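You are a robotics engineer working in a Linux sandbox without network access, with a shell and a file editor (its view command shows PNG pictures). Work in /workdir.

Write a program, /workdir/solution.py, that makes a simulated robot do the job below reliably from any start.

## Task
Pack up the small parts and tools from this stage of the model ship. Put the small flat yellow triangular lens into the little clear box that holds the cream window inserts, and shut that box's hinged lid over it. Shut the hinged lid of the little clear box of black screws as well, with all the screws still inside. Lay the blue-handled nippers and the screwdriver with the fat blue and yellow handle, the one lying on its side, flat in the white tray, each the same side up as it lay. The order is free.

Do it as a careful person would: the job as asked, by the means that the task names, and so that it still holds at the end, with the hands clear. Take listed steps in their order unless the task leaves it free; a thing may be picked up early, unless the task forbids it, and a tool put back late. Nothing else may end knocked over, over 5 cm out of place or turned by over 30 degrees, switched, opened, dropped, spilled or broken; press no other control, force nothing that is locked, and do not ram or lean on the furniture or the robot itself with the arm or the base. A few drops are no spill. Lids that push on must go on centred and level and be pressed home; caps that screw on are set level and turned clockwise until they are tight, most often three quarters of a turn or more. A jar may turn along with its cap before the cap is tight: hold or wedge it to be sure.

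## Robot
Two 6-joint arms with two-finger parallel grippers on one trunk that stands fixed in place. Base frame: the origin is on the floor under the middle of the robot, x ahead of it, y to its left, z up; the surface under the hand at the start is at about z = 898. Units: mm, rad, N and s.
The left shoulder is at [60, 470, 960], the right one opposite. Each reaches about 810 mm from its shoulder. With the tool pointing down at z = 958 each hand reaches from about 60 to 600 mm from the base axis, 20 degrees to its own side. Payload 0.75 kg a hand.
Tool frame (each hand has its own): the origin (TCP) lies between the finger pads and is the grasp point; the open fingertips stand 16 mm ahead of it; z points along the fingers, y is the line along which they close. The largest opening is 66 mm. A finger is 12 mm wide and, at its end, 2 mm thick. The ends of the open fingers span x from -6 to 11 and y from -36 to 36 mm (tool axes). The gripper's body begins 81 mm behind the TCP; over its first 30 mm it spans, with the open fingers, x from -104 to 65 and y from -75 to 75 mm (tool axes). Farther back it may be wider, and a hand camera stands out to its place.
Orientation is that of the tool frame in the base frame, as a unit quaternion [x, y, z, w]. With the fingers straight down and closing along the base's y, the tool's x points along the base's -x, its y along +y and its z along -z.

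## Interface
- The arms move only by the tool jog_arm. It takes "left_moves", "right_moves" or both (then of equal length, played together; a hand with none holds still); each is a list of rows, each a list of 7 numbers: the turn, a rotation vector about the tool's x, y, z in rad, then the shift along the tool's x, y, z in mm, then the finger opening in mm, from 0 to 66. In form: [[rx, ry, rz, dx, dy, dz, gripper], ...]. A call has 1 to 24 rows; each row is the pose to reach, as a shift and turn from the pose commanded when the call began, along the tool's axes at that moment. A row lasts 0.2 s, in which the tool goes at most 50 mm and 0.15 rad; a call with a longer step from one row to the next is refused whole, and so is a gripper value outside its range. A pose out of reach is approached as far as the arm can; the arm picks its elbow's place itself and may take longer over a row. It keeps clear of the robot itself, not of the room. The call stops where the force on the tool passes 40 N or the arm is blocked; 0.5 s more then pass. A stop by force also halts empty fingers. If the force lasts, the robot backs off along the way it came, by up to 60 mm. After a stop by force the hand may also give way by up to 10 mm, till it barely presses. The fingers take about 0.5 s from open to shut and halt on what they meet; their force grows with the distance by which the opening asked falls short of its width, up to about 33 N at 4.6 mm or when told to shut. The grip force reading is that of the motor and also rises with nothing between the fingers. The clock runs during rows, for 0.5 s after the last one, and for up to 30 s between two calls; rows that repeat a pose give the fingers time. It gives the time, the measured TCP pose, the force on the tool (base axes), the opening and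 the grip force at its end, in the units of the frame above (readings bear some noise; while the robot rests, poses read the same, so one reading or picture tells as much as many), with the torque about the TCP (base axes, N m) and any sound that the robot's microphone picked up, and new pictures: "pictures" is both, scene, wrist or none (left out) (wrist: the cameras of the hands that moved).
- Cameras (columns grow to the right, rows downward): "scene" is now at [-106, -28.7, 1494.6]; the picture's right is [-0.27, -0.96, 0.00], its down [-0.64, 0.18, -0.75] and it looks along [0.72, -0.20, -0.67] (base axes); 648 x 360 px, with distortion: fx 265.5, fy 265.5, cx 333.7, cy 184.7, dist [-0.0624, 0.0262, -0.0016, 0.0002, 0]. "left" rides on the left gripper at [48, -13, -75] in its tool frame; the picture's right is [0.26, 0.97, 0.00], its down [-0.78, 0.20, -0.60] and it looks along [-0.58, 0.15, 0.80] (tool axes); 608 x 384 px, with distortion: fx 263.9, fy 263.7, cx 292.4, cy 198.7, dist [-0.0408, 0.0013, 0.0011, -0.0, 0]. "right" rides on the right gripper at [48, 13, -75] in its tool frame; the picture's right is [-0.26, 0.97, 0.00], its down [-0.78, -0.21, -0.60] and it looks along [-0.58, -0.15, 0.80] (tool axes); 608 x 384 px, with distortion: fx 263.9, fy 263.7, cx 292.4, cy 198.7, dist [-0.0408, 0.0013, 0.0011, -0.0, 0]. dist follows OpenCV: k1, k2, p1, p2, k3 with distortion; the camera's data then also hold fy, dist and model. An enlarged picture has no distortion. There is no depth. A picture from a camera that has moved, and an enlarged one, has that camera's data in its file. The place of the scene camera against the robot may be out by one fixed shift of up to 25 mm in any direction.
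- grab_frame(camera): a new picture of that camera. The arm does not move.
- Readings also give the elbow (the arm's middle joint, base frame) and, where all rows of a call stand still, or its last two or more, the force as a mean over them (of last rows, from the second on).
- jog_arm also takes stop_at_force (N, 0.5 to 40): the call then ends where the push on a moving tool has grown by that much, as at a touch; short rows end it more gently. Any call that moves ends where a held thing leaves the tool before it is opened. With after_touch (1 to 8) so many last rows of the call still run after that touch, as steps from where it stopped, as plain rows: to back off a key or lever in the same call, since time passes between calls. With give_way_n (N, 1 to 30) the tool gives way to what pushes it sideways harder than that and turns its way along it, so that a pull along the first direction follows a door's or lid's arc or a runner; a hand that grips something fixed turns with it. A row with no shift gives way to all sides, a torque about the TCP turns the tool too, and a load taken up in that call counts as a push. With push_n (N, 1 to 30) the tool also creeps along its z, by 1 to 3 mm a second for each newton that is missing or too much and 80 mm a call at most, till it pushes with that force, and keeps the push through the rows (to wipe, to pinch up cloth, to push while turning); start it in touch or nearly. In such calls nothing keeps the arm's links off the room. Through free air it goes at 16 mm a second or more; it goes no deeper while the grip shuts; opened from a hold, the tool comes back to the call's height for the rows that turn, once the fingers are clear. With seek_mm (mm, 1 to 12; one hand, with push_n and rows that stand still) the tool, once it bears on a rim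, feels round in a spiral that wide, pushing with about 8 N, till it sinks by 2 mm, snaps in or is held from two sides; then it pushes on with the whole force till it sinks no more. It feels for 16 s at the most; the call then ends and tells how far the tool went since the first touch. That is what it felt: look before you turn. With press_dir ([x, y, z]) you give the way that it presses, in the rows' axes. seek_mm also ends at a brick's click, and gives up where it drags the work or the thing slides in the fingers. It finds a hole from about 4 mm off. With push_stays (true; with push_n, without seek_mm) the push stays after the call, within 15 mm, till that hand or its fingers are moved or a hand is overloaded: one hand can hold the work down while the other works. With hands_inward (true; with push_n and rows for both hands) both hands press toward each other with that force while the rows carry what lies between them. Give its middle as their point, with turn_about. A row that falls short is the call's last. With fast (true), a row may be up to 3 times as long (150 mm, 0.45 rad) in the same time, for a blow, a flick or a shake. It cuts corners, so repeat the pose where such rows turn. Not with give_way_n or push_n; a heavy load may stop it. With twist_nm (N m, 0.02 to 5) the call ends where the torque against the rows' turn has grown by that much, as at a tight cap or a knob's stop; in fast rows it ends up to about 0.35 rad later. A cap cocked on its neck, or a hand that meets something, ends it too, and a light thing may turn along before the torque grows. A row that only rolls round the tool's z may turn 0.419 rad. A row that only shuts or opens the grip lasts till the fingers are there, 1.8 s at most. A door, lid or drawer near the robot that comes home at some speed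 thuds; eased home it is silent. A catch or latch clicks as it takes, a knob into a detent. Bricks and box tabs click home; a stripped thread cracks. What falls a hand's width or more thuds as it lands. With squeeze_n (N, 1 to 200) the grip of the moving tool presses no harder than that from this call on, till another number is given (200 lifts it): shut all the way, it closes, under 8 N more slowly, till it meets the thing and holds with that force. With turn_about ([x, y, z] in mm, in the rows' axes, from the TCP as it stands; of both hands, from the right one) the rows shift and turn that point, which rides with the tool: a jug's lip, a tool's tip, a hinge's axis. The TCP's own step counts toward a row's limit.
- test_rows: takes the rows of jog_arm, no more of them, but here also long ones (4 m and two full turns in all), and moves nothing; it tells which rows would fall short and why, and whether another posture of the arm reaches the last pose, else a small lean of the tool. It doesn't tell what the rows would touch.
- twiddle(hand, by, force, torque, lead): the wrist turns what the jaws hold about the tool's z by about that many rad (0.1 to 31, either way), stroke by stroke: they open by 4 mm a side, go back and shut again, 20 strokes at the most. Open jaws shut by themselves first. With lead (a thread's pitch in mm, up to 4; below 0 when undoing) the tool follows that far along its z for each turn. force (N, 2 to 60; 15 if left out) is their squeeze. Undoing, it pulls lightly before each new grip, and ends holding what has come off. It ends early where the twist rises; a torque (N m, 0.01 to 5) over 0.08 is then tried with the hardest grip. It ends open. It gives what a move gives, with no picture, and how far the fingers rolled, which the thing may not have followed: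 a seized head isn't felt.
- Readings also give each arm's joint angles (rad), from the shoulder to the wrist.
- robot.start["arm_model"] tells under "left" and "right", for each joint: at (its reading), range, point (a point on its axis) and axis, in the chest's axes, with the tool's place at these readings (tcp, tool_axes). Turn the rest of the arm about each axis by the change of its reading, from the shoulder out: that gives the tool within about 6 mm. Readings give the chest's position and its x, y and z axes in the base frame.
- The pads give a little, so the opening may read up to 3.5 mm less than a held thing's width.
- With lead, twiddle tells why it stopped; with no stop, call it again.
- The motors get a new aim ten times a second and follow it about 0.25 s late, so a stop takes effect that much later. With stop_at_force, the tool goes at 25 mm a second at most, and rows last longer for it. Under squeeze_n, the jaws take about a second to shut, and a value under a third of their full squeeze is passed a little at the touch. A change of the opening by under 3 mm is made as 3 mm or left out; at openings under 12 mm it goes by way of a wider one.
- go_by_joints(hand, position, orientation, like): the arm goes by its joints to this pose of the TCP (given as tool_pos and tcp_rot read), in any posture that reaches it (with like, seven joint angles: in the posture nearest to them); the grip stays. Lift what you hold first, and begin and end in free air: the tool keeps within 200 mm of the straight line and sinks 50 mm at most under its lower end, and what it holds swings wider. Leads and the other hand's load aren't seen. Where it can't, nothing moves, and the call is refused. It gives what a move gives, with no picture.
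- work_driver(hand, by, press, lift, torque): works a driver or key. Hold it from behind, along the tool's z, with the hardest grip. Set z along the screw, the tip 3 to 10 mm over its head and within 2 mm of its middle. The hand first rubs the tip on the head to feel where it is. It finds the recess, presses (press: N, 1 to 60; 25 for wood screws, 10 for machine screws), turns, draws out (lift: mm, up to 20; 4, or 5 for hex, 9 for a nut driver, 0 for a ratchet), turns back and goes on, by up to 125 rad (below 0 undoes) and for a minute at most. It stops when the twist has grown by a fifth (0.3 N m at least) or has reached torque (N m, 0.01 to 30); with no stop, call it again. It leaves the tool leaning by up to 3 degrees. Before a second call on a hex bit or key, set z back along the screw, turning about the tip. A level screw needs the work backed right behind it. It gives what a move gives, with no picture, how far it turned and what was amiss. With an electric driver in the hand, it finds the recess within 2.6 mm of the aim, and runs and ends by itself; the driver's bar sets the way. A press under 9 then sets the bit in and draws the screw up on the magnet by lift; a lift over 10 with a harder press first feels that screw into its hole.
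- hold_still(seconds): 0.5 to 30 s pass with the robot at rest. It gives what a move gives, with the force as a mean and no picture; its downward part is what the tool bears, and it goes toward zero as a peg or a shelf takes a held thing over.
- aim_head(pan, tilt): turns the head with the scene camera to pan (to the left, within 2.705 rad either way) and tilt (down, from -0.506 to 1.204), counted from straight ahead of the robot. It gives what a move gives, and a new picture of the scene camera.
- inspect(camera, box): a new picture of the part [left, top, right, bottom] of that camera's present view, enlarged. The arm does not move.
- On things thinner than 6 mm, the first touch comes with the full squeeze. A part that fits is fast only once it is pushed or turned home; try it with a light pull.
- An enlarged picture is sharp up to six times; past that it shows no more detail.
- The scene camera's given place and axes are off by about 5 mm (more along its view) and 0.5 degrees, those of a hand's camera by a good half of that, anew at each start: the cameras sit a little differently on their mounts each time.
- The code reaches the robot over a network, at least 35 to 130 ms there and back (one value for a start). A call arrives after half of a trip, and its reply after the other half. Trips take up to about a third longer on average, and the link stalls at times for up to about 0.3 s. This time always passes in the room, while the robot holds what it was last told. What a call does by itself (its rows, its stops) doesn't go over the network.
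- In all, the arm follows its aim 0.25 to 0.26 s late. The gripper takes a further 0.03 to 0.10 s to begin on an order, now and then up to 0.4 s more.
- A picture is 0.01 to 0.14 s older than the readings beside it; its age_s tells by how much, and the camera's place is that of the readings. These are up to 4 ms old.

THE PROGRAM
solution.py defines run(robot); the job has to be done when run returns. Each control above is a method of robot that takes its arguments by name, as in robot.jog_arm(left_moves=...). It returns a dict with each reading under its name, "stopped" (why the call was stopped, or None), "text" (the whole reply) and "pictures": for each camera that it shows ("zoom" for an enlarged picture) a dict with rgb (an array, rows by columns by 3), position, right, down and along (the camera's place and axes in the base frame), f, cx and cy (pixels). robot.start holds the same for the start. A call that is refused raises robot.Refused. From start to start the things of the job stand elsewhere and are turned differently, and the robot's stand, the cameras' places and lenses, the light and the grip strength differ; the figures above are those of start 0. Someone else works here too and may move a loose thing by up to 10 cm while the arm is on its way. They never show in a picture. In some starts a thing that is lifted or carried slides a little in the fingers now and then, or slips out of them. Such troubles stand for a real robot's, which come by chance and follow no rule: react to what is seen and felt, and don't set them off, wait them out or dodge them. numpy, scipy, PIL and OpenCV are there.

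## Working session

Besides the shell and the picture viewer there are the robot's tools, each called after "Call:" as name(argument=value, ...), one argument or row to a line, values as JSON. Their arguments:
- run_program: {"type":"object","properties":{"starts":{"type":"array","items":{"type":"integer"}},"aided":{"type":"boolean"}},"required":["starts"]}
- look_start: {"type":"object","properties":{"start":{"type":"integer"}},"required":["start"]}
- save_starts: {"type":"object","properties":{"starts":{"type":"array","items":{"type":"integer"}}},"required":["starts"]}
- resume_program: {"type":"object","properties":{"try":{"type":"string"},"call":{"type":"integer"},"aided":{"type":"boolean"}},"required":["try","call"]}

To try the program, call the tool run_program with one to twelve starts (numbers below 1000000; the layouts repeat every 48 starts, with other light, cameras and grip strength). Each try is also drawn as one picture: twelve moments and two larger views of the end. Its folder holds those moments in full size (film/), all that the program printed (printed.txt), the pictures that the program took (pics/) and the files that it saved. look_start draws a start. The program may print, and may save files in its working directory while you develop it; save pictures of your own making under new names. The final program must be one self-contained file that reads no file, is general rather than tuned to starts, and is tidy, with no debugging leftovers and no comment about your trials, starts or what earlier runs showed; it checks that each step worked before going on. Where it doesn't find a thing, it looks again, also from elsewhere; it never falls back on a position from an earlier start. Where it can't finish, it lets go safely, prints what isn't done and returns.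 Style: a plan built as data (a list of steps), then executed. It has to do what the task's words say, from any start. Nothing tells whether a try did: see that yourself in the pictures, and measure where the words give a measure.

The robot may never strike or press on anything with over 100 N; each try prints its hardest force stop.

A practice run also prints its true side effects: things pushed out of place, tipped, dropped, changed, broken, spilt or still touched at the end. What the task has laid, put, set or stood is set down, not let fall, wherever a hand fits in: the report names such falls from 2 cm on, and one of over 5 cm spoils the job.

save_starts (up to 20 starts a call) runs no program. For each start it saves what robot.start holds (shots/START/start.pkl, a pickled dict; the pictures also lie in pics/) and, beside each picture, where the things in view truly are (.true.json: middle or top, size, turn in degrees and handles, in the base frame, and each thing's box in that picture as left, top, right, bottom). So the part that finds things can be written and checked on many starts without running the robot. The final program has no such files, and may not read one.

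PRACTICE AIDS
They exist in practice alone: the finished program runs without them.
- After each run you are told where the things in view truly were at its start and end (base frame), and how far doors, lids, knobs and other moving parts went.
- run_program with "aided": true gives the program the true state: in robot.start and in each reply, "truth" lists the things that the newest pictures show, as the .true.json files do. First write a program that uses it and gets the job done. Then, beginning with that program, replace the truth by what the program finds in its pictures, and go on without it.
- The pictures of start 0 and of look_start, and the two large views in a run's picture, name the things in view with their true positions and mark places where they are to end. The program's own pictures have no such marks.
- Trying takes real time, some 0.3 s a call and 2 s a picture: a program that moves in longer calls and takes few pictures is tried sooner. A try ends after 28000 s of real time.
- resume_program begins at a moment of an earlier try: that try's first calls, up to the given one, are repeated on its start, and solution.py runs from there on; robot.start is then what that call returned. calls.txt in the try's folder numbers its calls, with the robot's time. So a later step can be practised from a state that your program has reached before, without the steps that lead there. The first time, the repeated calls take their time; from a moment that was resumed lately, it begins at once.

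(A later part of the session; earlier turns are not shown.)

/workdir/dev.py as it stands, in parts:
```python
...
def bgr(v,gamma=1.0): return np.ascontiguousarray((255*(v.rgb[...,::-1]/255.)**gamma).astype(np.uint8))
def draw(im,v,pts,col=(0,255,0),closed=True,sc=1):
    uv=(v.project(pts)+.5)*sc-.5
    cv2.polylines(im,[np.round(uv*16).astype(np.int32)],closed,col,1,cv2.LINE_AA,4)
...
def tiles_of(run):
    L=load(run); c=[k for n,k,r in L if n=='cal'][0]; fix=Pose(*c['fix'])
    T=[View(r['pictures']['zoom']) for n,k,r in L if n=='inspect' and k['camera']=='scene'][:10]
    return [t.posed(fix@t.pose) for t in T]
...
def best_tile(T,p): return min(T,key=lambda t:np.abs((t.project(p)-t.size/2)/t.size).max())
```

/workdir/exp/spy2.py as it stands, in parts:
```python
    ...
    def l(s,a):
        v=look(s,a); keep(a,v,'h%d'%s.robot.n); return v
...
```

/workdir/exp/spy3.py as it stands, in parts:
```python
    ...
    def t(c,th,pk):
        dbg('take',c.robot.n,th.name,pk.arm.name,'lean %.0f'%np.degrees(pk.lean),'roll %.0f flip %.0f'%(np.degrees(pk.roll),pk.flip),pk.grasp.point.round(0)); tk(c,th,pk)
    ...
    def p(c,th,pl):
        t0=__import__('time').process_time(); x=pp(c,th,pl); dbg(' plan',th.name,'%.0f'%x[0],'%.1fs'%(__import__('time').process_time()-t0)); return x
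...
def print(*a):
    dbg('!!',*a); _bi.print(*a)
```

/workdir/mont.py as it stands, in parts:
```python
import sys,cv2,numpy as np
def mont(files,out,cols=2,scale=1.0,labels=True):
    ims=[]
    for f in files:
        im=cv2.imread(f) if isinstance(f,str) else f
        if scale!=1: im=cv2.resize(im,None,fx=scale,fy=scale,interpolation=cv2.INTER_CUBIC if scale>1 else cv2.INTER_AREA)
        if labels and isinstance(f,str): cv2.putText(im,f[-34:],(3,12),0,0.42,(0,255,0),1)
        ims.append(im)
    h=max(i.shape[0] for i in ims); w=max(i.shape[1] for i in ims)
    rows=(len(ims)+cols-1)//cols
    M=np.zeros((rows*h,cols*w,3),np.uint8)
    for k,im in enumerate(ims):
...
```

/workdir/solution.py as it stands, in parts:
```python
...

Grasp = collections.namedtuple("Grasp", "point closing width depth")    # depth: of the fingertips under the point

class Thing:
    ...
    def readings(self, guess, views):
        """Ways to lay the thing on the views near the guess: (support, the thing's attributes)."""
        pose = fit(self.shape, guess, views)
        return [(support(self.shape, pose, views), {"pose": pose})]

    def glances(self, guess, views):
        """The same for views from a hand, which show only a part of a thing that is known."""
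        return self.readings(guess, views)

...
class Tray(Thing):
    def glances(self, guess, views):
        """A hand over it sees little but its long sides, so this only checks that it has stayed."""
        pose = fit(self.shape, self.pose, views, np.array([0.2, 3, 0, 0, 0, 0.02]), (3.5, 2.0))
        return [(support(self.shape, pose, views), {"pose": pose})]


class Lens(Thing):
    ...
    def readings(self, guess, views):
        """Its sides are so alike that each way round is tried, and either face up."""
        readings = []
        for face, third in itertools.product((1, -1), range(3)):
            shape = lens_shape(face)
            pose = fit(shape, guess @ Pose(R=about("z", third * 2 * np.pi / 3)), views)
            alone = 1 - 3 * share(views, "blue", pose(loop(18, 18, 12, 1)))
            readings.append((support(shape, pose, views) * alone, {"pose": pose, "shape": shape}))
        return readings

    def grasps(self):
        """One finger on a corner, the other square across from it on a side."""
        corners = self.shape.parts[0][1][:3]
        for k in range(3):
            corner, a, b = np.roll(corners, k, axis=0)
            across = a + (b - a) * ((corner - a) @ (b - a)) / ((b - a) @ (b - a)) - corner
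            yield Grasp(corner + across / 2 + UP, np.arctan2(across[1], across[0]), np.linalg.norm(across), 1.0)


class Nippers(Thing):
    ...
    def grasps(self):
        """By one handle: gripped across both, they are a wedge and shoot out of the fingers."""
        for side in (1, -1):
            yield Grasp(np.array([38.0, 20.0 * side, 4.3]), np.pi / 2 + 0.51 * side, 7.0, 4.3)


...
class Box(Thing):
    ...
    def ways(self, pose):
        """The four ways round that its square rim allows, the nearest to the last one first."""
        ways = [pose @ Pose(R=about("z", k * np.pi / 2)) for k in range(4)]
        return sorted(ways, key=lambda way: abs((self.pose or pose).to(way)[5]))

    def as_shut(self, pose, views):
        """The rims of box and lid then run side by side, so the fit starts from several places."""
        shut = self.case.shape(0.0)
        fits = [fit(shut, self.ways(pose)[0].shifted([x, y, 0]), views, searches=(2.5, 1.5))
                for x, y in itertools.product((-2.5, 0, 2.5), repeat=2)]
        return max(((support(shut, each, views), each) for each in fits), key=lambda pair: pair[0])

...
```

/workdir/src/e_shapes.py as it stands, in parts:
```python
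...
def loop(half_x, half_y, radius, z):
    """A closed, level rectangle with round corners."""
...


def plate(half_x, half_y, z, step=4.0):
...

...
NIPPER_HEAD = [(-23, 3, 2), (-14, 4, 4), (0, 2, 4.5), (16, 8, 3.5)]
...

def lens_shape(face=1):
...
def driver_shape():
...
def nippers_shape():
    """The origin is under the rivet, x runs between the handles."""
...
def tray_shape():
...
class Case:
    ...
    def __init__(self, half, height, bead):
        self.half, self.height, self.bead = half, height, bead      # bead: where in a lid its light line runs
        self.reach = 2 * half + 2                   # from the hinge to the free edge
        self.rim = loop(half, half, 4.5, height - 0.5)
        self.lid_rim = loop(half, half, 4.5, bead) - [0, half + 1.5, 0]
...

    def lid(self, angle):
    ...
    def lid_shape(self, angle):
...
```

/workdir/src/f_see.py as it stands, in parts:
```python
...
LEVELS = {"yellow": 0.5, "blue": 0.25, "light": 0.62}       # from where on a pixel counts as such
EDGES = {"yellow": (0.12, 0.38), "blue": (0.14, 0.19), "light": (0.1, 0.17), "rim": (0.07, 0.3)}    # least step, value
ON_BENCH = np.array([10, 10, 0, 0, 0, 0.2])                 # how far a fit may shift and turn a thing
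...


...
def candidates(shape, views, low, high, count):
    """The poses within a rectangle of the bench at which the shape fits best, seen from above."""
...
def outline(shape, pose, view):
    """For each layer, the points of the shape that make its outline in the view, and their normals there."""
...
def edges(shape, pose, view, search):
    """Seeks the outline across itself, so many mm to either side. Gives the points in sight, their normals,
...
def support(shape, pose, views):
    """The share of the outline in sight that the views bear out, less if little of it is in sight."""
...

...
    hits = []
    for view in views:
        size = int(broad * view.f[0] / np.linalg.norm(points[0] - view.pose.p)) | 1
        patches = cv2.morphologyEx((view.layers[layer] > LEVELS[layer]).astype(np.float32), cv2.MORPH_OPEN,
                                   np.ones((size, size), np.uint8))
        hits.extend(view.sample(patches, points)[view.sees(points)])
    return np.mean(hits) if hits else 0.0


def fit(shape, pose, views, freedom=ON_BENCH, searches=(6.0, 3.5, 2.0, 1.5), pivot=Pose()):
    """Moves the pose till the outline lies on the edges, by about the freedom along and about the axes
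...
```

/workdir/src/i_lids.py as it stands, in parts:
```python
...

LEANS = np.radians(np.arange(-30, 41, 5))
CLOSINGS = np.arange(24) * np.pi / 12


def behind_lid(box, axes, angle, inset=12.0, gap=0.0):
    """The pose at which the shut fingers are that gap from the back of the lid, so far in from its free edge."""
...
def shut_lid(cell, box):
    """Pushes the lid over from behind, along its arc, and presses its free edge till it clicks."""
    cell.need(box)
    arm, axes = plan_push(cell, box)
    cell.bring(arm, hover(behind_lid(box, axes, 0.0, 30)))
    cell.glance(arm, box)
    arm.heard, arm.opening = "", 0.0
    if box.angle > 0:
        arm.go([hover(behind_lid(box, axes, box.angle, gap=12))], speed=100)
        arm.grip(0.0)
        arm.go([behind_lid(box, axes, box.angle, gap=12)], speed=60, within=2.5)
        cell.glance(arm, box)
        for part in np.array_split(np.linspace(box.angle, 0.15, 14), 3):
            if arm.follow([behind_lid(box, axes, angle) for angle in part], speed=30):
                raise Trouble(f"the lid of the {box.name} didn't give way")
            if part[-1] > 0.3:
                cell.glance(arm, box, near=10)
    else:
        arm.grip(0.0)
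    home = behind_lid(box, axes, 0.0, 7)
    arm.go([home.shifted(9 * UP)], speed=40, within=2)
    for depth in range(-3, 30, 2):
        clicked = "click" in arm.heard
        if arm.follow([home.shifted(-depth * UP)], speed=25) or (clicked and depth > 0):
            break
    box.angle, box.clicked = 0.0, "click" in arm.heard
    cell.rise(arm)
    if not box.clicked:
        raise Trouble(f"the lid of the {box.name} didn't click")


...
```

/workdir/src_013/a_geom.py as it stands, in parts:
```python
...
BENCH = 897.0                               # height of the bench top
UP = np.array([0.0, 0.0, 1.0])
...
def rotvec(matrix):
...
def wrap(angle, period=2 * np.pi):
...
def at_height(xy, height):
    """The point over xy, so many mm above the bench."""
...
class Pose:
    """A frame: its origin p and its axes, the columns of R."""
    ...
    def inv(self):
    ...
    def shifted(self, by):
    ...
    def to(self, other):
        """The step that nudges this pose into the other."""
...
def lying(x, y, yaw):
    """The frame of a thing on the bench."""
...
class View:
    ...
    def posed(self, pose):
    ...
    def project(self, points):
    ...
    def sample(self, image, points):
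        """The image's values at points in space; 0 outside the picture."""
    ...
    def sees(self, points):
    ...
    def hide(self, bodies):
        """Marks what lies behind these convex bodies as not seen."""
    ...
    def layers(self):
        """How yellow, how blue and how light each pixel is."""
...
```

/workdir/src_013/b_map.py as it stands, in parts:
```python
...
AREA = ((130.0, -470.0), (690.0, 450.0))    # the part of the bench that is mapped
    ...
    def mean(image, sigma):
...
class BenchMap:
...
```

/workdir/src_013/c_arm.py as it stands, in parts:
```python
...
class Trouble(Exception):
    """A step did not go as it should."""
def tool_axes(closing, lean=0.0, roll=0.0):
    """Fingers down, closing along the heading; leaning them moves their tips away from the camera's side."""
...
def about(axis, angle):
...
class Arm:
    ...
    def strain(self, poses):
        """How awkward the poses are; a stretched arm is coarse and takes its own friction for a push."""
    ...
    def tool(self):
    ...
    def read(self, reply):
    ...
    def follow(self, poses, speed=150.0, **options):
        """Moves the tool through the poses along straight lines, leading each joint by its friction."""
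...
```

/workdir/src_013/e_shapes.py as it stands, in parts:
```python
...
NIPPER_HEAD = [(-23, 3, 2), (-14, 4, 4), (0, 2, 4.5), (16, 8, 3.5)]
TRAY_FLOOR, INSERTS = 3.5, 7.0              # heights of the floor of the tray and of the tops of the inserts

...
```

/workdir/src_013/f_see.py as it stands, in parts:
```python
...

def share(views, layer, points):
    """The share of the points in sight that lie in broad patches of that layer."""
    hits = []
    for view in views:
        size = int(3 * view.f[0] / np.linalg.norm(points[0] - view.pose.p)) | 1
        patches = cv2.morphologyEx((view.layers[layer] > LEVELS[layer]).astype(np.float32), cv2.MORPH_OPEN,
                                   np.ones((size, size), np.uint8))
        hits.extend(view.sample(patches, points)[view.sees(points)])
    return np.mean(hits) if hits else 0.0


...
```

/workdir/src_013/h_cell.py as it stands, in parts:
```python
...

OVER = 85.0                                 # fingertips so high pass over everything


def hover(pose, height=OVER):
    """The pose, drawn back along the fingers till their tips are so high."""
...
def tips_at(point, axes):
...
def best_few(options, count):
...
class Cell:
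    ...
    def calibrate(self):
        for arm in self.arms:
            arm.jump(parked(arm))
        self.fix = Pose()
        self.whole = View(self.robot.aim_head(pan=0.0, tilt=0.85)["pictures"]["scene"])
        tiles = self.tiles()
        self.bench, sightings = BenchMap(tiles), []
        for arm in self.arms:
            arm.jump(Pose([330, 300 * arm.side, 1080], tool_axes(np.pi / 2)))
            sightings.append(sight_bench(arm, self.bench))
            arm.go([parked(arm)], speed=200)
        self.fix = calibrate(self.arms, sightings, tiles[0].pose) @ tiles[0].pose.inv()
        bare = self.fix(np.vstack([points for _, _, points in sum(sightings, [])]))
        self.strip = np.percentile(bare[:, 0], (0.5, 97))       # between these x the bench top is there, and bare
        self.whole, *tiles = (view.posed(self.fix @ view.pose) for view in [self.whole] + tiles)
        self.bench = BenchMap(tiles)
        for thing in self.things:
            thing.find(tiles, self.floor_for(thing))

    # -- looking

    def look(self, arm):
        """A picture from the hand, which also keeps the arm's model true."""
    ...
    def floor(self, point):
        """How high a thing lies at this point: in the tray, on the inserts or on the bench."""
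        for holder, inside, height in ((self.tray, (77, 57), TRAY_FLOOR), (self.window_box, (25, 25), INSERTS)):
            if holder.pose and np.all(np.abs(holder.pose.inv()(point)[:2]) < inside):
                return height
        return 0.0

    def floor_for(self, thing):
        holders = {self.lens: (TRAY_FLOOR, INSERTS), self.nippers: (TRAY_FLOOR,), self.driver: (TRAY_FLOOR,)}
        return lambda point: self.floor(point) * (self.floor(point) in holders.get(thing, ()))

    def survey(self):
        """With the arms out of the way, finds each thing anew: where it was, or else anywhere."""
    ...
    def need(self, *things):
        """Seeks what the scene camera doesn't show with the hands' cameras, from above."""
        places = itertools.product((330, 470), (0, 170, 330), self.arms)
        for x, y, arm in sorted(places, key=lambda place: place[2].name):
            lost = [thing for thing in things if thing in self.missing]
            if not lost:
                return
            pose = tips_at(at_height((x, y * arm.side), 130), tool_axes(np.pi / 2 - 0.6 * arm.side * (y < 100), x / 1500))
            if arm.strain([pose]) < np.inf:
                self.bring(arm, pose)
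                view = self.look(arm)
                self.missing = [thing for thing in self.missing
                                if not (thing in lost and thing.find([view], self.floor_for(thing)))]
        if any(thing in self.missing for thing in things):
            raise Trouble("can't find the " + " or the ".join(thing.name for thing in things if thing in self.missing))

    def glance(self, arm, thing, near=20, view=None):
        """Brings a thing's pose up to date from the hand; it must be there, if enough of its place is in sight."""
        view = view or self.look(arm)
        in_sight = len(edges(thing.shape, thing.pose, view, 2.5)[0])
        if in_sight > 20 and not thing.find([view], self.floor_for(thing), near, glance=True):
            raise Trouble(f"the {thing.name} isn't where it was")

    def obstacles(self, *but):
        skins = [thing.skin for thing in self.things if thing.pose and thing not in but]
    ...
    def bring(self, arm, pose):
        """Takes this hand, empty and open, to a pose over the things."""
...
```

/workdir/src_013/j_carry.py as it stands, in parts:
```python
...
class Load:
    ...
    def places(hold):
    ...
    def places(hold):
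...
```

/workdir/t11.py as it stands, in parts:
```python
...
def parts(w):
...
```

View /workdir/v/a.png

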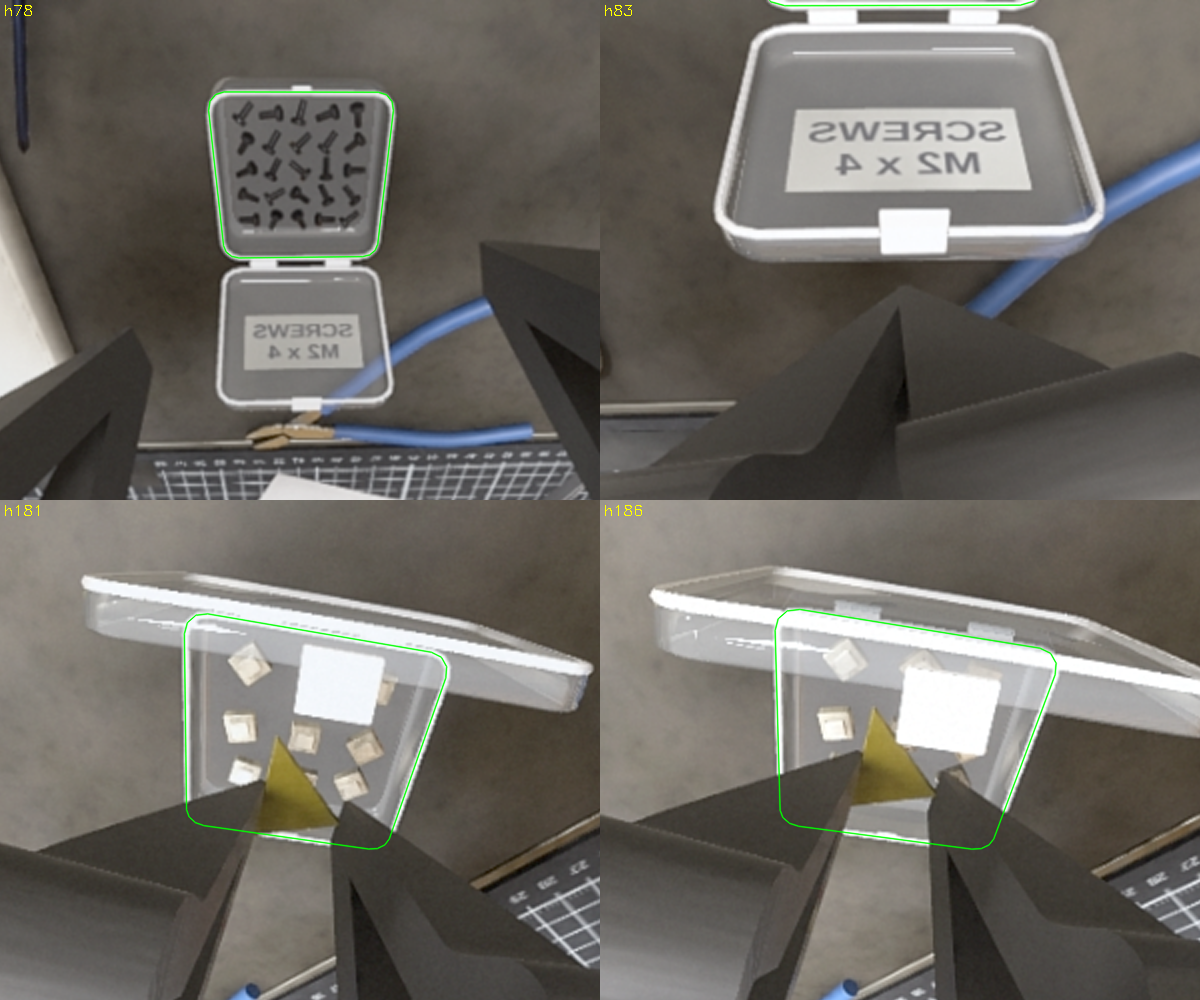

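```bash
cd /workdir && diff -rq src src_013
cat > src/g_things.py <<'E'


# ---------------------------------------------------------------- the things of the job

Grasp = collections.namedtuple("Grasp", "point closing width depth")    # depth: of the fingertips under the point


class Thing:
    SURE = 0.55                             # the least support at which it counts as found
    SQUEEZE, LEAN_COST = 200, 1.0
    RESTS_ON = ()                           # the heights, other than the bench's, at which it may lie

    def __init__(self, name, shape):
        self.name, self.shape, self.pose, self.area = name, shape, None, AREA
        self.in_reach = True                # it lies so that fingers can take it

    def readings(self, guess, views):
        """Ways to lay the thing on the views near the guess: (support, the thing's attributes)."""
        pose = fit(self.shape, guess, views)
        return [(support(self.shape, pose, views), {"pose": pose})]

    def glances(self, guess, views):
        """The same for views from a hand, which show only a part of a thing that is known."""
        return self.readings(guess, views)

    def find(self, views, floor, near=None, glance=False):
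        """Seeks it so near its last place, or everywhere; floor tells how high the ground is at a point."""
        area = self.area if near is None else (self.pose.p[:2] - near, self.pose.p[:2] + near)
        guesses = [self.laid(guess, floor) for guess in candidates(self.shape, views, *area, 8 if near is None else 3)]
        readings = []
        for guess in guesses if near is None else [self.pose] + guesses:
            showing = [view for view in views if view.sees(guess(self.shape.skin)).mean() > 0.1]
            readings += (self.glances if glance else self.readings)(guess, showing) if showing else []
        self.score, state = max(readings, key=lambda reading: reading[0], default=(0.0, None))
        if self.score > self.SURE:
            vars(self).update(state)
        return self.score > self.SURE

    def laid(self, pose, floor):
        """The pose, level and on whatever is under its middle."""
        height = floor(pose(self.shape.skin.mean(0)))
        return lying(*pose.p[:2], pose.yaw).shifted(UP * height * (height in self.RESTS_ON))

    def rolls(self):
        """By how much the hand may roll about the thing to take it, and at what cost."""
        return [(0.0, 0.0)]

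    @property
    def skin(self):
        return self.pose(self.shape.skin)

    @property
    def level(self):
        return self.pose.R[2, 2] > 0.99


class Tray(Thing):
    def glances(self, guess, views):
        """A hand over it sees little but its long sides, so this only checks that it has stayed."""
        pose = fit(self.shape, self.pose, views, np.array([0.2, 3, 0, 0, 0, 0.02]), (3.5, 2.0))
        return [(support(self.shape, pose, views), {"pose": pose})]


class Lens(Thing):
    SQUEEZE, LEAN_COST, RESTS_ON = 15, 2.0, (TRAY_FLOOR, INSERTS, SHUT_LID)

    def readings(self, guess, views):
        """Its sides are so alike that each way round is tried, and either face up.
        A lone yellow patch that fits none of them is the lens on its edge, or leaning."""
        alone = 1 - 3 * share(views, "blue", guess(loop(18, 18, 12, 1)))
        patch = share(views, "yellow", guess(plate(12, 12, 1, 1)), broad=1)
        readings = [(0.6 * alone * (0.05 < patch < 0.5), {"pose": guess, "in_reach": False})]
        for face, third in itertools.product((1, -1), range(3)):
            shape = lens_shape(face)
            pose = fit(shape, guess @ Pose(R=about("z", third * 2 * np.pi / 3)), views)
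            readings.append((support(shape, pose, views) * alone, {"pose": pose, "shape": shape, "in_reach": True}))
        return readings

    def grasps(self):
        """One finger on a corner, the other square across from it on a side."""
        corners = self.shape.parts[0][1][:3]
        for k in range(3):
            corner, a, b = np.roll(corners, k, axis=0)
            across = a + (b - a) * ((corner - a) @ (b - a)) / ((b - a) @ (b - a)) - corner
            yield Grasp(corner + across / 2 + UP, np.arctan2(across[1], across[0]), np.linalg.norm(across), 1.0)


class Tool(Thing):
    RESTS_ON = (TRAY_FLOOR,)

    def readings(self, guess, views):
        """If it doesn't fit lying level, it may be propped on something, and so nearer to the camera."""
        readings = super().readings(guess, views)
        if 0.15 < readings[0][0] < 0.8:
            middle = Pose(self.shape.skin.mean(0))
            ray = views[0].pose.p - guess(middle.p)
            for height in (0, 9, 18):
                pose = fit(self.shape, guess.shifted(ray * height / ray[2]), views, PROPPED, (10, 7, 5, 3.5, 2, 1.5), middle)
                if -3 < pose(self.shape.skin)[:, 2].min() - BENCH < 25:
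                    readings.append((support(self.shape, pose, views) - 0.12, {"pose": pose}))
        return readings


class Nippers(Tool):
    def grasps(self):
        """By one handle: gripped across both, they are a wedge and shoot out of the fingers."""
        for side, (x, y) in itertools.product((1, -1), [(38.0, 20.0)] + [(54.0, 29.0)] * (not self.level)):
            yield Grasp(np.array([x, y * side, 4.3]), np.pi / 2 + 0.51 * side, 7.0, 4.3)

    def rolls(self):
        return [(0.0, 0.0), (25.0, 0.17), (25.0, -0.17)]


class Driver(Tool):
    AXIS = Pose(12.2 * UP)
    rolled = 0.0                            # how far it has turned about its axis since the start
    label = None                            # where round the handle its white label was at the start

    def find(self, views, floor, near=None, glance=False):
        first, found = self.pose is None, super().find(views, floor, near, glance)
        if found and (first or self.label is not None):
            angle, seen = self.label_angle(views, self.rolled + (self.label or 0.0))
            if not first:
                self.rolled = wrap(angle - self.label)
            elif seen:
                self.label = angle
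        return found

    def label_angle(self, views, last):
        """The angle at which the label fits best, or else is hidden, and whether it is in sight there."""
        angles, pale = np.radians(np.arange(-180, 180, 3)), 0.0
        normals = np.c_[0 * angles, -np.sin(angles), np.cos(angles)]
        rings = (self.pose @ self.AXIS)(12.2 * normals + np.outer([-49, -35, -34, -26.5, -25.5], [1, 0, 0])[:, None])
        for view in views:
            sight = view.pose.p - rings[1]
            facing = (sight * (normals @ self.pose.R.T)).sum(1) > 0.35 * np.linalg.norm(sight, axis=1)
            blue = view.sample(view.layers["blue"], rings) > LEVELS["blue"]
            pale = pale + (0.6 - blue[1:].mean(0)) * blue[0] * facing * view.sees(rings).all(0)
        fits = ndimage.uniform_filter1d(pale, 25, mode="wrap")
        best = np.argmax(fits - 0.005 * np.abs(wrap(angles - last)))
        return angles[best], fits[best] > 0.2

    def grasps(self):
        yield Grasp(np.array([-28.0, 0, 12.2]), np.pi / 2, 24.4, 9.0)

    def rolls(self):
        """Taken with the hand rolled one way and set down with it rolled the other way, it turns by twice that."""
        half = np.clip(self.rolled / 2, -0.45, 0.45)
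        return [(0.0, 0.0)] if self.right_side_up else [(0.0, half), (30.0, half / 2), (70.0, 0.0)]

    @property
    def right_side_up(self):
        return abs(self.rolled) < 0.3


class Box(Thing):
    def __init__(self, name, case, mark):
        super().__init__(name, case.shape())
        self.case, self.mark, self.angle, self.clicked = case, mark, None, False

    def ways(self, pose):
        """The four ways round that its square rim allows, the nearest to the last one first."""
        ways = [pose @ Pose(R=about("z", k * np.pi / 2)) for k in range(4)]
        return sorted(ways, key=lambda way: abs((self.pose or pose).to(way)[5]))

    def as_shut(self, pose, views):
        """The rims of box and lid then run side by side, so the fit starts from several places."""
        shut = self.case.shape(0.0)
        fits = [fit(shut, self.ways(pose)[0].shifted([x, y, 0]), views, searches=(2.5, 1.5))
                for x, y in itertools.product((-2.5, 0, 2.5), repeat=2)]
        return max(((support(shut, each, views), each) for each in fits), key=lambda pair: pair[0])

    def readings(self, guess, views):
        pose = fit(self.shape, guess, views)
        rim = support(self.shape, pose, views)
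        if rim < 0.4:
            return []
        lids = [(support(self.case.lid_shape(angle), way, views), angle, way)
                for way in self.ways(pose) for angle in np.radians(np.arange(15, 180, 3))]
        lid, angle, way = max(lids, key=lambda each: each[0])
        shut, shut_pose = self.as_shut(pose, views)
        found = [(shut - 0.05, 0.0, shut_pose)] + ([] if self.clicked else [(min(rim, lid + 0.15), angle, way)])
        return [(score * min(1.0, 0.3 + self.mark(self.case, way, angle, views)), {"pose": way, "angle": angle})
                for score, angle, way in found]

    def glances(self, guess, views):
        """The free edge of an open lid may cross the rim in the picture, so that part is left out."""
        if self.angle > 1:
            views = [view.posed(view.pose) for view in views]
            for view in views:
                view.hide([(self.pose @ self.case.lid(self.angle))(self.case.free_edge)])
        pose = self.ways(fit(self.shape, guess, views))[0]
        score, pose = self.as_shut(pose, views) if self.angle == 0 else (support(self.shape, pose, views), pose)
        return [(score - min(0.01 * np.linalg.norm(pose.p - self.pose.p), 0.15), {"pose": pose})]

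    @property
    def skin(self):
        return self.pose(self.case.shape(self.angle).skin)


def has_inserts(case, pose, angle, views):
    light = share(views, "light", pose(plate(21, 21, 6, 2)))
    return light / 0.1 if light < 0.6 else 0.0


def has_label(case, pose, angle, views):
    return share(views, "light", (pose @ case.lid(angle))(plate(17, 9, 4, 2) - [0, case.half + 2, 0])) / 0.3
E
cat > ed.py <<'E'
def sub(f,a,b):
    f='/workdir/src/'+f; s=open(f).read(); assert s.count(a)==1,(f,a,s.count(a)); open(f,'w').write(s.replace(a,b))
E
python3 - <<'E'
from ed import sub
sub('e_shapes.py','TRAY_FLOOR, INSERTS = 3.5, 7.0              # heights of the floor of the tray and of the tops of the inserts',
'TRAY_FLOOR, INSERTS, SHUT_LID = 3.5, 7.0, 21.5      # heights of the floor of the tray, the inserts and a shut box')
sub('e_shapes.py','''        self.lid_rim = loop(half, half, 4.5, bead) - [0, half + 1.5, 0]
''','''        self.lid_rim = loop(half, half, 4.5, bead) - [0, half + 1.5, 0]
        self.free_edge = np.vstack([plate(half, 1.5, z) for z in (-1.5, self.LID + 1.5)]) - [0, self.reach, 0]
''')
sub('f_see.py','''# how far a fit may shift and turn a thing
''','''# how far a fit may shift and turn a thing
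PROPPED = np.array([10, 10, 6, 0.2, 0.2, 0.2])
''')
sub('f_see.py','''def share(views, layer, points):
    """The share of the points in sight that lie in broad patches of that layer."""''','''def share(views, layer, points, broad=3):
    """The share of the points in sight that lie in patches of that layer, so many mm broad at least."""''')
sub('f_see.py','size = int(3 * view.f[0] /','size = int(broad * view.f[0] /')
E
cat > t27.py <<'E'
# offline check of the new readings on recorded views
from dev import *
def floor_of(tray):
    return lambda p: TRAY_FLOOR if np.all(np.abs(tray.pose.inv()(p)[:2])<(77,57)) else 0.0
def st(t): return '%.2f'%t.score,(t.pose.p-[0,0,BENCH]).round(1) if t.pose else None,'tilt %.0f'%np.degrees(np.arccos(t.pose.R[2,2])) if t.pose else ''
def over(t,v):
    im=bgr(v)
    for _,pts in t.shape.parts:
        h=cv2.convexHull(v.project(t.pose(pts)).astype(np.float32))[:,0]; cv2.polylines(im,[np.round(h*16).astype(np.int32)],True,(0,0,255),1,cv2.LINE_AA,4)
    return im
ims=[]
run='014_start19'; T=tiles_of(run); V={v.tag:v for v in views(run)}; tray=Tray('t',tray_shape()); tray.find(T,lambda p:0); fl=floor_of(tray)
for last in (268,327,443):
    n=Nippers('n',nippers_shape()); Z=[V['z%d'%k] for k in range(last-9,last+1) if 'z%d'%k in V]
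    t0=time.time(); n.find(Z,fl); print(last,len(Z),st(n),'%.1fs'%(time.time()-t0))
    if n.pose:
        ims.append(over(n,best_tile(Z,n.pose.p)))
        H=[v for k,v in V.items() if k[0]=='h' and last+24<int(k[1:])<last+31] or [v for k,v in V.items() if k[0]=='h' and last+17<int(k[1:])<last+31]
        for h in H[:1]: n.find([h],fl,20,True); print('  glance',h.tag,st(n)); ims.append(over(n,h))
run='013_start29'; V={v.tag:v for v in views(run)}; l=Lens('l',lens_shape()); l.area=((200,-470),(573,450))
l.find([V['z%d'%k] for k in range(154,164)],lambda p:0); print('lens',st(l),l.in_reach)
for run in ['014_start6','014_start9','014_start10','014_start19','013_start2','013_start11','013_start25']:
    T=tiles_of(run); V=views(run); tray=Tray('t',tray_shape()); tray.find(T,lambda p:0); fl=floor_of(tray)
    d=Driver('d',driver_shape()); d.find(T,fl); lab=d.label
    last=max(int(v.tag[1:]) for v in V if v.tag[0]=='h'); Z=[v for v in V if int(v.tag[1:])>last]
    t0=time.time(); d.find(Z,fl); print(run,'label',lab and round(np.degrees(lab)),'rolled',round(np.degrees(d.rolled)),st(d),'%.1fs'%(time.time()-t0))
mont(ims,'v/a.png',2)
E
python3 t27.py
```

```text
Files src/i_lids.py and src_013/i_lids.py differ
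268 10 ('0.45', None, '') 10.3s
327 10 ('0.84', array([ 411.7, -239.8,    5.3]), 'tilt 15') 9.4s
  glance h347 ('0.99', array([ 412.5, -240.4,    5.3]), 'tilt 15')
443 10 ('0.84', array([ 411.7, -239.9,    5.2]), 'tilt 15') 9.2s
lens ('0.60', array([303.,  36.,   0.]), 'tilt 0') False
014_start6 label 3 rolled 75 ('0.81', array([ 418.1, -143.2,    3.5]), 'tilt nan') 1.6s
014_start9 label -3 rolled 78 ('0.74', array([ 426.9, -172.5,    3.5]), 'tilt 0') 1.9s
014_start10 label -3 rolled 6 ('0.70', array([ 468.5, -191.3,    3.5]), 'tilt 0') 2.7s
014_start19 label 0.0 rolled 0 ('0.91', array([ 327.6, -173.6,    0. ]), 'tilt 0') 2.2s
013_start2 label 3 rolled 0 ('0.90', array([ 424.7, -163.3,    3.5]), 'tilt 0') 0.7s
013_start11 label 0.0 rolled -3 ('0.79', array([ 482.4, -266.3,    3.5]), 'tilt 0') 0.7s
013_start25 label 0.0 rolled 6 ('0.82', array([ 526.1, -265.4,    3.5]), 'tilt 0') 0.7s/workdir/t27.py:5: RuntimeWarning: invalid value encountered in arccos
  def st(t): return '%.2f'%t.score,(t.pose.p-[0,0,BENCH]).round(1) if t.pose else None,'tilt %.0f'%np.degrees(np.arccos(t.pose.R[2,2])) if t.pose else ''
```

View /workdir/v/a.png

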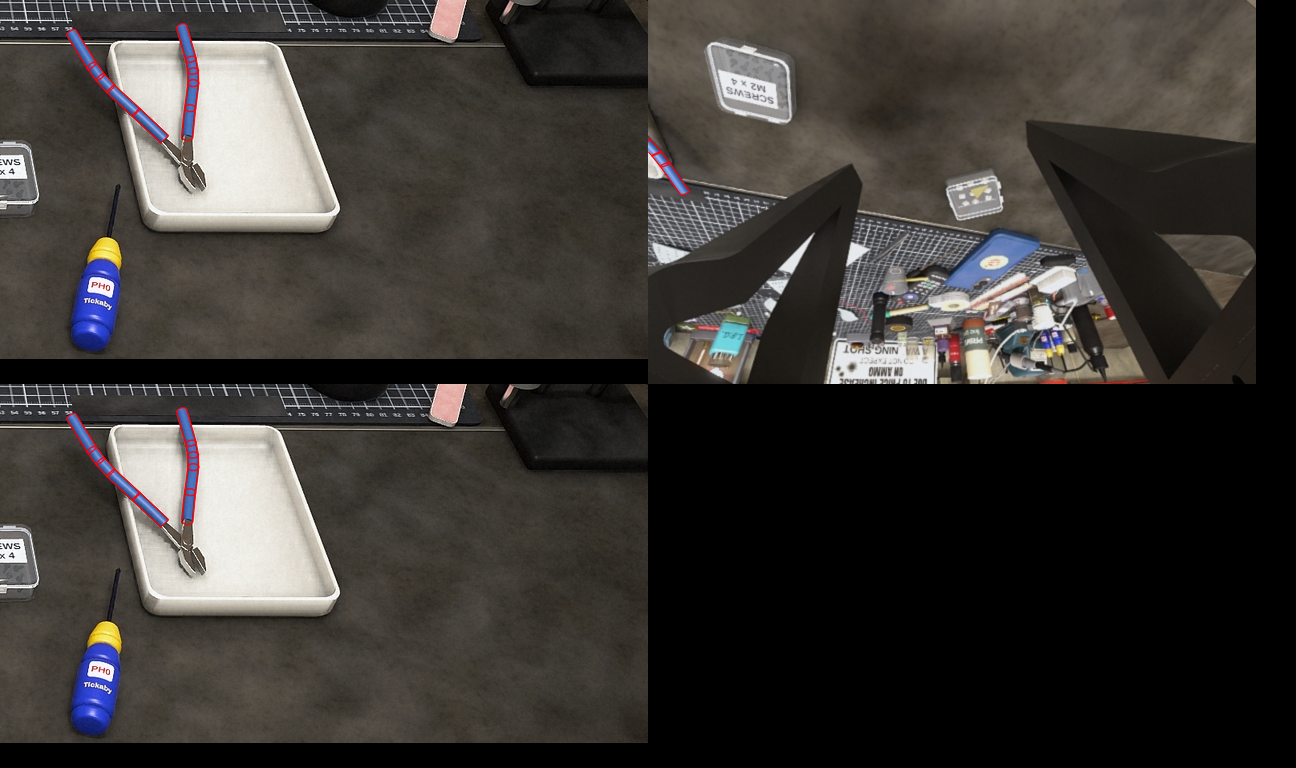

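```bash
cd /workdir && python3 - <<'E'
from dev import *
run='014_start19'; T=tiles_of(run); V={v.tag:v for v in views(run)}
Z=[V['z%d'%k] for k in range(259,269)]
n=Nippers('n',nippers_shape()); v=best_tile(Z,at_height((440,-200),0)); im=bgr(v)
for lev in (4.5,14,22):
    n.shape.level=lev
    for g in candidates(n.shape,Z,*AREA,8):
        if abs(g.p[1]+220)>90: continue
        sh=[x for x in Z if x.sees(g(n.shape.skin)).mean()>0.1]
        g=g.shifted(UP*(lev-4.5))
        r=n.readings(g,sh); print(lev,g.p.round(),round(np.degrees(g.yaw)),[round(x[0],2) for x in r])
        if lev==4.5: draw(im,v,g([(108,44,4),(60,32,4),(17,9,4),(17,-9,4),(60,-32,4),(108,-44,4)]),closed=False)
cv2.imwrite('v/a.png',im)
E
```

```text
4.5 [ 428. -228.  897.] 36 [np.float64(0.33)]
4.5 [ 575. -195.  897.] 169 [np.float64(0.41), np.float64(0.31), np.float64(0.31)]
4.5 [ 455. -228.  897.] 40 [np.float64(0.32)]
14 [ 420. -222.  906.] 36 [np.float64(0.52), np.float64(0.84), np.float64(0.84)]
14 [ 565. -192.  906.] 169 [np.float64(0.41), np.float64(0.31), np.float64(0.31), np.float64(0.31)]
14 [ 448. -222.  906.] 40 [np.float64(0.3)]
22 [ 412. -220.  914.] 36 [np.float64(0.44), np.float64(0.84), np.float64(0.84), np.float64(0.84)]
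22 [ 555. -190.  914.] 169 [np.float64(0.41), np.float64(0.31), np.float64(0.31)]
```

View /workdir/v/a.png

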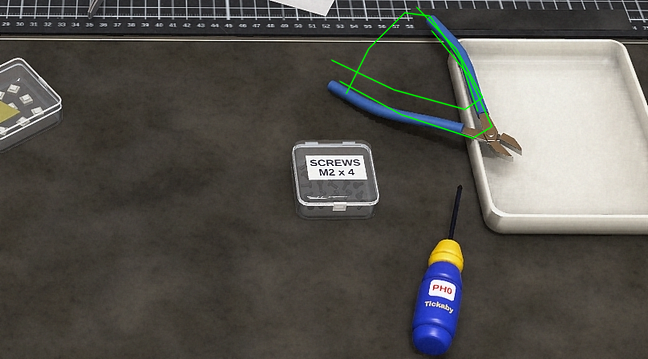

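```bash
cd /workdir && python3 - <<'E'
from dev import *
run='014_start19'; V={v.tag:v for v in views(run)}
Z=[V['z%d'%k] for k in range(259,269)]
n=Nippers('n',nippers_shape()); middle=Pose(n.shape.skin.mean(0))
for lev in (4.5,14):
    n.shape.level=lev
    g=[g for g in candidates(n.shape,Z,*AREA,8) if abs(g.p[1]+220)<90][0].shifted(UP*(lev-4.5))
    sh=[x for x in Z if x.sees(g(n.shape.skin)).mean()>0.1]; ray=sh[0].pose.p-g(middle.p)
    for F in (PROPPED,np.array([10,10,1.5,.2,.2,.2])):
      for h in (0,9,18):
        P=fit(n.shape,g.shifted(ray*h/ray[2]),sh,F,(10,7,5,3.5,2,1.5),middle); S=P(n.shape.skin)
        print(lev,F[2],h,len(sh),'%.2f'%support(n.shape,P,sh),(P.p-[0,0,BENCH]).round(1),np.degrees(rotvec(P.R)).round(),'low %.1f'%(S[:,2].min()-BENCH))
E
```

```text
4.5 6.0 0 5 0.94 [ 434.7 -222.2    3.8] [-15.   3.  32.] low -19.3
4.5 6.0 9 5 0.95 [ 431.8 -221.4    6.7] [-15.   3.  32.] low -14.7
4.5 6.0 18 5 0.96 [ 425.1 -218.8   13.4] [-14.   3.  32.] low -7.0
4.5 1.5 0 5 0.95 [ 433.  -221.9    5.5] [-15.   2.  33.] low -15.6
4.5 1.5 9 5 0.96 [ 423.8 -218.1   14.8] [-14.   3.  32.] low -5.7
4.5 1.5 18 5 0.96 [ 417.4 -215.5   21.3] [-13.   3.  32.] low 0.7
14 6.0 0 5 0.96 [ 424.3 -218.4   14.3] [-14.   3.  32.] low -6.2
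14 6.0 9 5 0.96 [ 420.6 -216.9   18. ] [-13.   3.  32.] low -2.4
14 6.0 18 5 0.96 [ 419.2 -216.3   19.4] [-13.   3.  32.] low -1.1
14 1.5 0 5 0.96 [ 423.3 -217.9   15.3] [-14.   3.  32.] low -5.2
14 1.5 9 5 0.96 [ 417.1 -215.4   21.6] [-13.   3.  32.] low 1.0
14 1.5 18 5 0.94 [ 408.7 -212.1   30.1] [-12.   4.  32.] low 9.9
```

```bash
cd /workdir && python3 - <<'E'
from ed import sub
sub('g_things.py','''        """If it doesn't fit lying level, it may be propped on something, and so nearer to the camera."""
        readings = super().readings(guess, views)
        if 0.15 < readings[0][0] < 0.8:
            middle = Pose(self.shape.skin.mean(0))
            ray = views[0].pose.p - guess(middle.p)
            for height in (0, 9, 18):
                pose = fit(self.shape, guess.shifted(ray * height / ray[2]), views, PROPPED, (10, 7, 5, 3.5, 2, 1.5), middle)
                if -3 < pose(self.shape.skin)[:, 2].min() - BENCH < 25:
                    readings.append((support(self.shape, pose, views) - 0.12, {"pose": pose}))
        return readings
''','''        """If it doesn't fit lying level, it may be propped on something. One camera hardly tells how far
        away it is, so it is slid along the line of sight till it stands on the ground."""
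        readings = super().readings(guess, views)
        shape, middle = self.shape, Pose(self.shape.skin.mean(0))
        sight = views[0].pose.p - guess(middle.p)
        for height in (0, 9, 18) if 0.15 < readings[0][0] < 0.8 else ():
            pose = fit(shape, guess.shifted(sight * height / sight[2]), views, PROPPED, (10, 7, 5, 3.5, 2), middle)
            lowest = pose(shape.skin)[:, 2].min() - BENCH - TRAY_FLOOR / 2
            pose = fit(shape, pose.shifted(sight * max(-lowest, 0) / sight[2]), views, PROPPED, (2.5, 1.5), middle)
            readings.append((support(shape, pose, views) - 0.12 - 0.004 * max(lowest, 0), {"pose": pose}))
        return readings
''')
sub('f_see.py','PROPPED = np.array([10, 10, 6, 0.2, 0.2, 0.2])','PROPPED = np.array([10, 10, 2, 0.2, 0.2, 0.2])')
sub('g_things.py','''        rings = (self.pose @ self.AXIS)(12.2 * normals + np.outer([-49, -35, -34, -26.5, -25.5], [1, 0, 0])[:, None])
        for view in views:
            sight = view.pose.p - rings[1]
            facing = (sight * (normals @ self.pose.R.T)).sum(1) > 0.35 * np.linalg.norm(sight, axis=1)
            blue = view.sample(view.layers["blue"], rings) > LEVELS["blue"]
            pale = pale + (0.6 - blue[1:].mean(0)) * blue[0] * facing * view.sees(rings).all(0)
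        fits = ndimage.uniform_filter1d(pale, 25, mode="wrap")
        best = np.argmax(fits - 0.005 * np.abs(wrap(angles - last)))
        return angles[best], fits[best] > 0.2
''','''        stations = np.outer([-49, -19, -35, -34, -26.5, -25.5], [1, 0, 0])      # two beside the label, the rest on it
        rings = (self.pose @ self.AXIS)(12.2 * normals + stations[:, None])
        for view in views:
            sight = view.pose.p - rings[2]
            facing = (sight * (normals @ self.pose.R.T)).sum(1) > 0.4 * np.linalg.norm(sight, axis=1)
            blue = view.sample(view.layers["blue"], rings) > LEVELS["blue"]
            pale = pale + (0.6 - blue[2:].mean(0)) * blue[:2].all(0) * facing * view.sees(rings).all(0) / len(views)
        fits = ndimage.uniform_filter1d(pale, 25, mode="wrap")
        fits = np.where(fits > 0.1, fits, np.minimum(fits, 0))
        best = np.argmax(fits - 0.005 * np.abs(wrap(angles - last)))
        return angles[best], fits[best] > 0.1
''')
sub('g_things.py','''            angle, seen = self.label_angle(views, self.rolled + (self.label or 0.0))
''','''            showing = [view for view in views if view.sees(self.skin).mean() > 0.3] or views
            angle, seen = self.label_angle(showing, self.rolled + (self.label or 0.0))
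''')
# cell
sub('h_cell.py','''        self.whole, *tiles = (view.posed(self.fix @ view.pose) for view in [self.whole] + tiles)
        self.bench = BenchMap(tiles)
        for thing in self.things:
            thing.find(tiles, self.floor_for(thing))
''','''        self.whole, *tiles = (view.posed(self.fix @ view.pose) for view in [self.whole] + tiles)
        self.bench = BenchMap(tiles)
        self.lens.area = (AREA[0], (self.strip[1] + 65, AREA[1][1]))     # the clutter behind has much yellow in it
        for thing in self.things:
            thing.find(tiles, self.floor)
''')
sub('h_cell.py','''        """How high a thing lies at this point: in the tray, on the inserts or on the bench."""
        for holder, inside, height in ((self.tray, (77, 57), TRAY_FLOOR), (self.window_box, (25, 25), INSERTS)):
''','''        """How high the ground is at this point: in the tray, on the inserts, on the shut screws or on the bench."""
        for holder, inside, height in ((self.tray, (77, 57), TRAY_FLOOR), (self.window_box, (25, 25), INSERTS),
                                       (self.screw_box, (23, 23), SHUT_LID)):
''')
sub('h_cell.py','''    def floor_for(self, thing):
        holders = {self.lens: (TRAY_FLOOR, INSERTS), self.nippers: (TRAY_FLOOR,), self.driver: (TRAY_FLOOR,)}
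        return lambda point: self.floor(point) * (self.floor(point) in holders.get(thing, ()))

''','')
s=open('src/h_cell.py').read().replace('self.floor_for(thing)','self.floor'); open('src/h_cell.py','w').write(s)
sub('h_cell.py','''        """Seeks what the scene camera doesn't show with the hands' cameras, from above."""
        places = itertools.product((330, 470), (0, 170, 330), self.arms)
        for x, y, arm in sorted(places, key=lambda place: place[2].name):
            lost = [thing for thing in things if thing in self.missing]
            if not lost:
                return
            pose = tips_at(at_height((x, y * arm.side), 130), tool_axes(np.pi / 2 - 0.6 * arm.side * (y < 100), x / 1500))
            if arm.strain([pose]) < np.inf:
                self.bring(arm, pose)
                view = self.look(arm)
                self.missing = [thing for thing in self.missing
                                if not (thing in lost and thing.find([view], self.floor))]
        if any(thing in self.missing for thing in things):
            raise Trouble("can't find the " + " or the ".join(thing.name for thing in things if thing in self.missing))
''','''        """Seeks what the scene camera doesn't show with the hands' cameras: where it was, then all over the bench."""
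        for thing in things:
            places = [thing.pose.p[:2]] if thing.pose else []
            places += [(x, y) for y in (300, 150, 0, -150, -300) for x in (320, 470)]
            for place in places:
                if thing in self.missing and self.peer(place) and thing.find([self.look(self.working)], self.floor):
                    self.missing.remove(thing)
            if thing in self.missing:
                raise Trouble(f"can't find the {thing.name}")

    def peer(self, place):
        """Brings a hand over the place, if one reaches there."""
        options = [(arm.strain([pose]) + 20 * lean + 5 * (arm is not self.working), (arm, pose))
                   for arm, lean, closing in itertools.product(self.arms, (0, 0.3, 0.6), CLOSINGS[::2])
                   for pose in [tips_at(at_height(place, 115), tool_axes(closing, lean))]]
        for _, choice in best_few(options, 1):
            self.bring(*choice)
            return True
        return False
''')
sub('h_cell.py','''        """Brings a thing's pose up to date from the hand; it must be there, if enough of its place is in sight."""
        view = view or self.look(arm)
        in_sight = len(edges(thing.shape, thing.pose, view, 2.5)[0])
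        if in_sight > 20 and not thing.find([view], self.floor, near, glance=True):
            raise Trouble(f"the {thing.name} isn't where it was")
''','''        """Brings a thing's pose up to date from the hand; it must be there, if enough of its place is in sight."""
        view = view or self.look(arm)
        in_sight = view.sees(thing.pose(np.vstack(list(outline(thing.shape, thing.pose, view).values()))[:, :3]))
        if in_sight.sum() > 20 and in_sight.mean() > 0.3:
            if not thing.find([view], self.floor, near, glance=True) and in_sight.mean() > 0.5:
                raise Trouble(f"the {thing.name} isn't where it was")
''')
sub('h_cell.py','''OVER = 85.0                                 # fingertips so high pass over everything
''','''OVER = 85.0                                 # fingertips so high pass over everything
LEANS = np.radians(np.arange(-30, 41, 5))
CLOSINGS = np.arange(24) * np.pi / 12
''')
sub('i_lids.py','''LEANS = np.radians(np.arange(-30, 41, 5))
CLOSINGS = np.arange(24) * np.pi / 12


''','')
sub('i_lids.py','''    cell.need(box)
''','')
sub('i_lids.py','''            if part[-1] > 0.3:
                cell.glance(arm, box, near=10)
''','''            box.angle = part[-1]
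            if box.angle > 0.3:
                cell.glance(arm, box, near=10)
''')
sub('i_lids.py','''    for depth in range(-3, 30, 2):
        clicked = "click" in arm.heard
        if arm.follow([home.shifted(-depth * UP)], speed=25) or (clicked and depth > 0):
            break
''','''    drift = np.zeros(3)
    for depth in [*range(-3, 11, 2), *range(11, 45, 3)]:
        clicked = "click" in arm.heard
        if arm.follow([home.shifted(-depth * UP - drift)], speed=25) or (clicked and depth > 0):
            break
        astray = (arm.tool.p - home.p) * [1, 1, 0]
        if np.linalg.norm(astray) > 9:
            break
        drift += 0.5 * astray
''')
E
sed -n 1,25p src/i_lids.py | head -8; python3 t27.py 2>&1 | grep -v Warn
```

```text
# ---------------------------------------------------------------- shutting a lid

def behind_lid(box, axes, angle, inset=12.0, gap=0.0):
    """The pose at which the shut fingers are that gap from the back of the lid, so far in from its free edge."""
    case, lid = box.case, box.pose @ box.case.lid(angle)
    pose = tips_at(lid([0, inset - case.reach, 0]), axes)
  def st(t): return '%.2f'%t.score,(t.pose.p-[0,0,BENCH]).round(1) if t.pose else None,'tilt %.0f'%np.degrees(np.arccos(t.pose.R[2,2])) if t.pose else ''
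268 10 ('0.84', array([ 418.1, -215.8,   20.6]), 'tilt 13') 10.8s
  glance h293 ('0.95', array([ 419. , -212. ,   19.7]), 'tilt 13')
327 10 ('0.84', array([ 411.7, -239.9,    5.1]), 'tilt 15') 10.1s
  glance h347 ('0.99', array([ 412.7, -240.6,    5.1]), 'tilt 15')
443 10 ('0.84', array([ 411.5, -239.8,    5.4]), 'tilt 15') 10.3s
lens ('0.60', array([303.,  36.,   0.]), 'tilt 0') False
014_start6 label 3 rolled 72 ('0.81', array([ 418.1, -143.2,    3.5]), 'tilt nan') 1.7s
014_start9 label -3 rolled 72 ('0.74', array([ 426.9, -172.5,    3.5]), 'tilt 0') 2.2s
014_start10 label -3 rolled 6 ('0.70', array([ 468.5, -191.3,    3.5]), 'tilt 0') 3.2s
014_start19 label 0.0 rolled 0 ('0.91', array([ 327.6, -173.6,    0. ]), 'tilt 0') 2.7s
013_start2 label 0.0 rolled 0 ('0.90', array([ 424.7, -163.3,    3.5]), 'tilt 0') 0.8s
013_start11 label 0.0 rolled -3 ('0.79', array([ 482.4, -266.3,    3.5]), 'tilt 0') 0.8s
013_start25 label 0.0 rolled 6 ('0.82', array([ 526.1, -265.4,    3.5]), 'tilt 0') 0.8s
```

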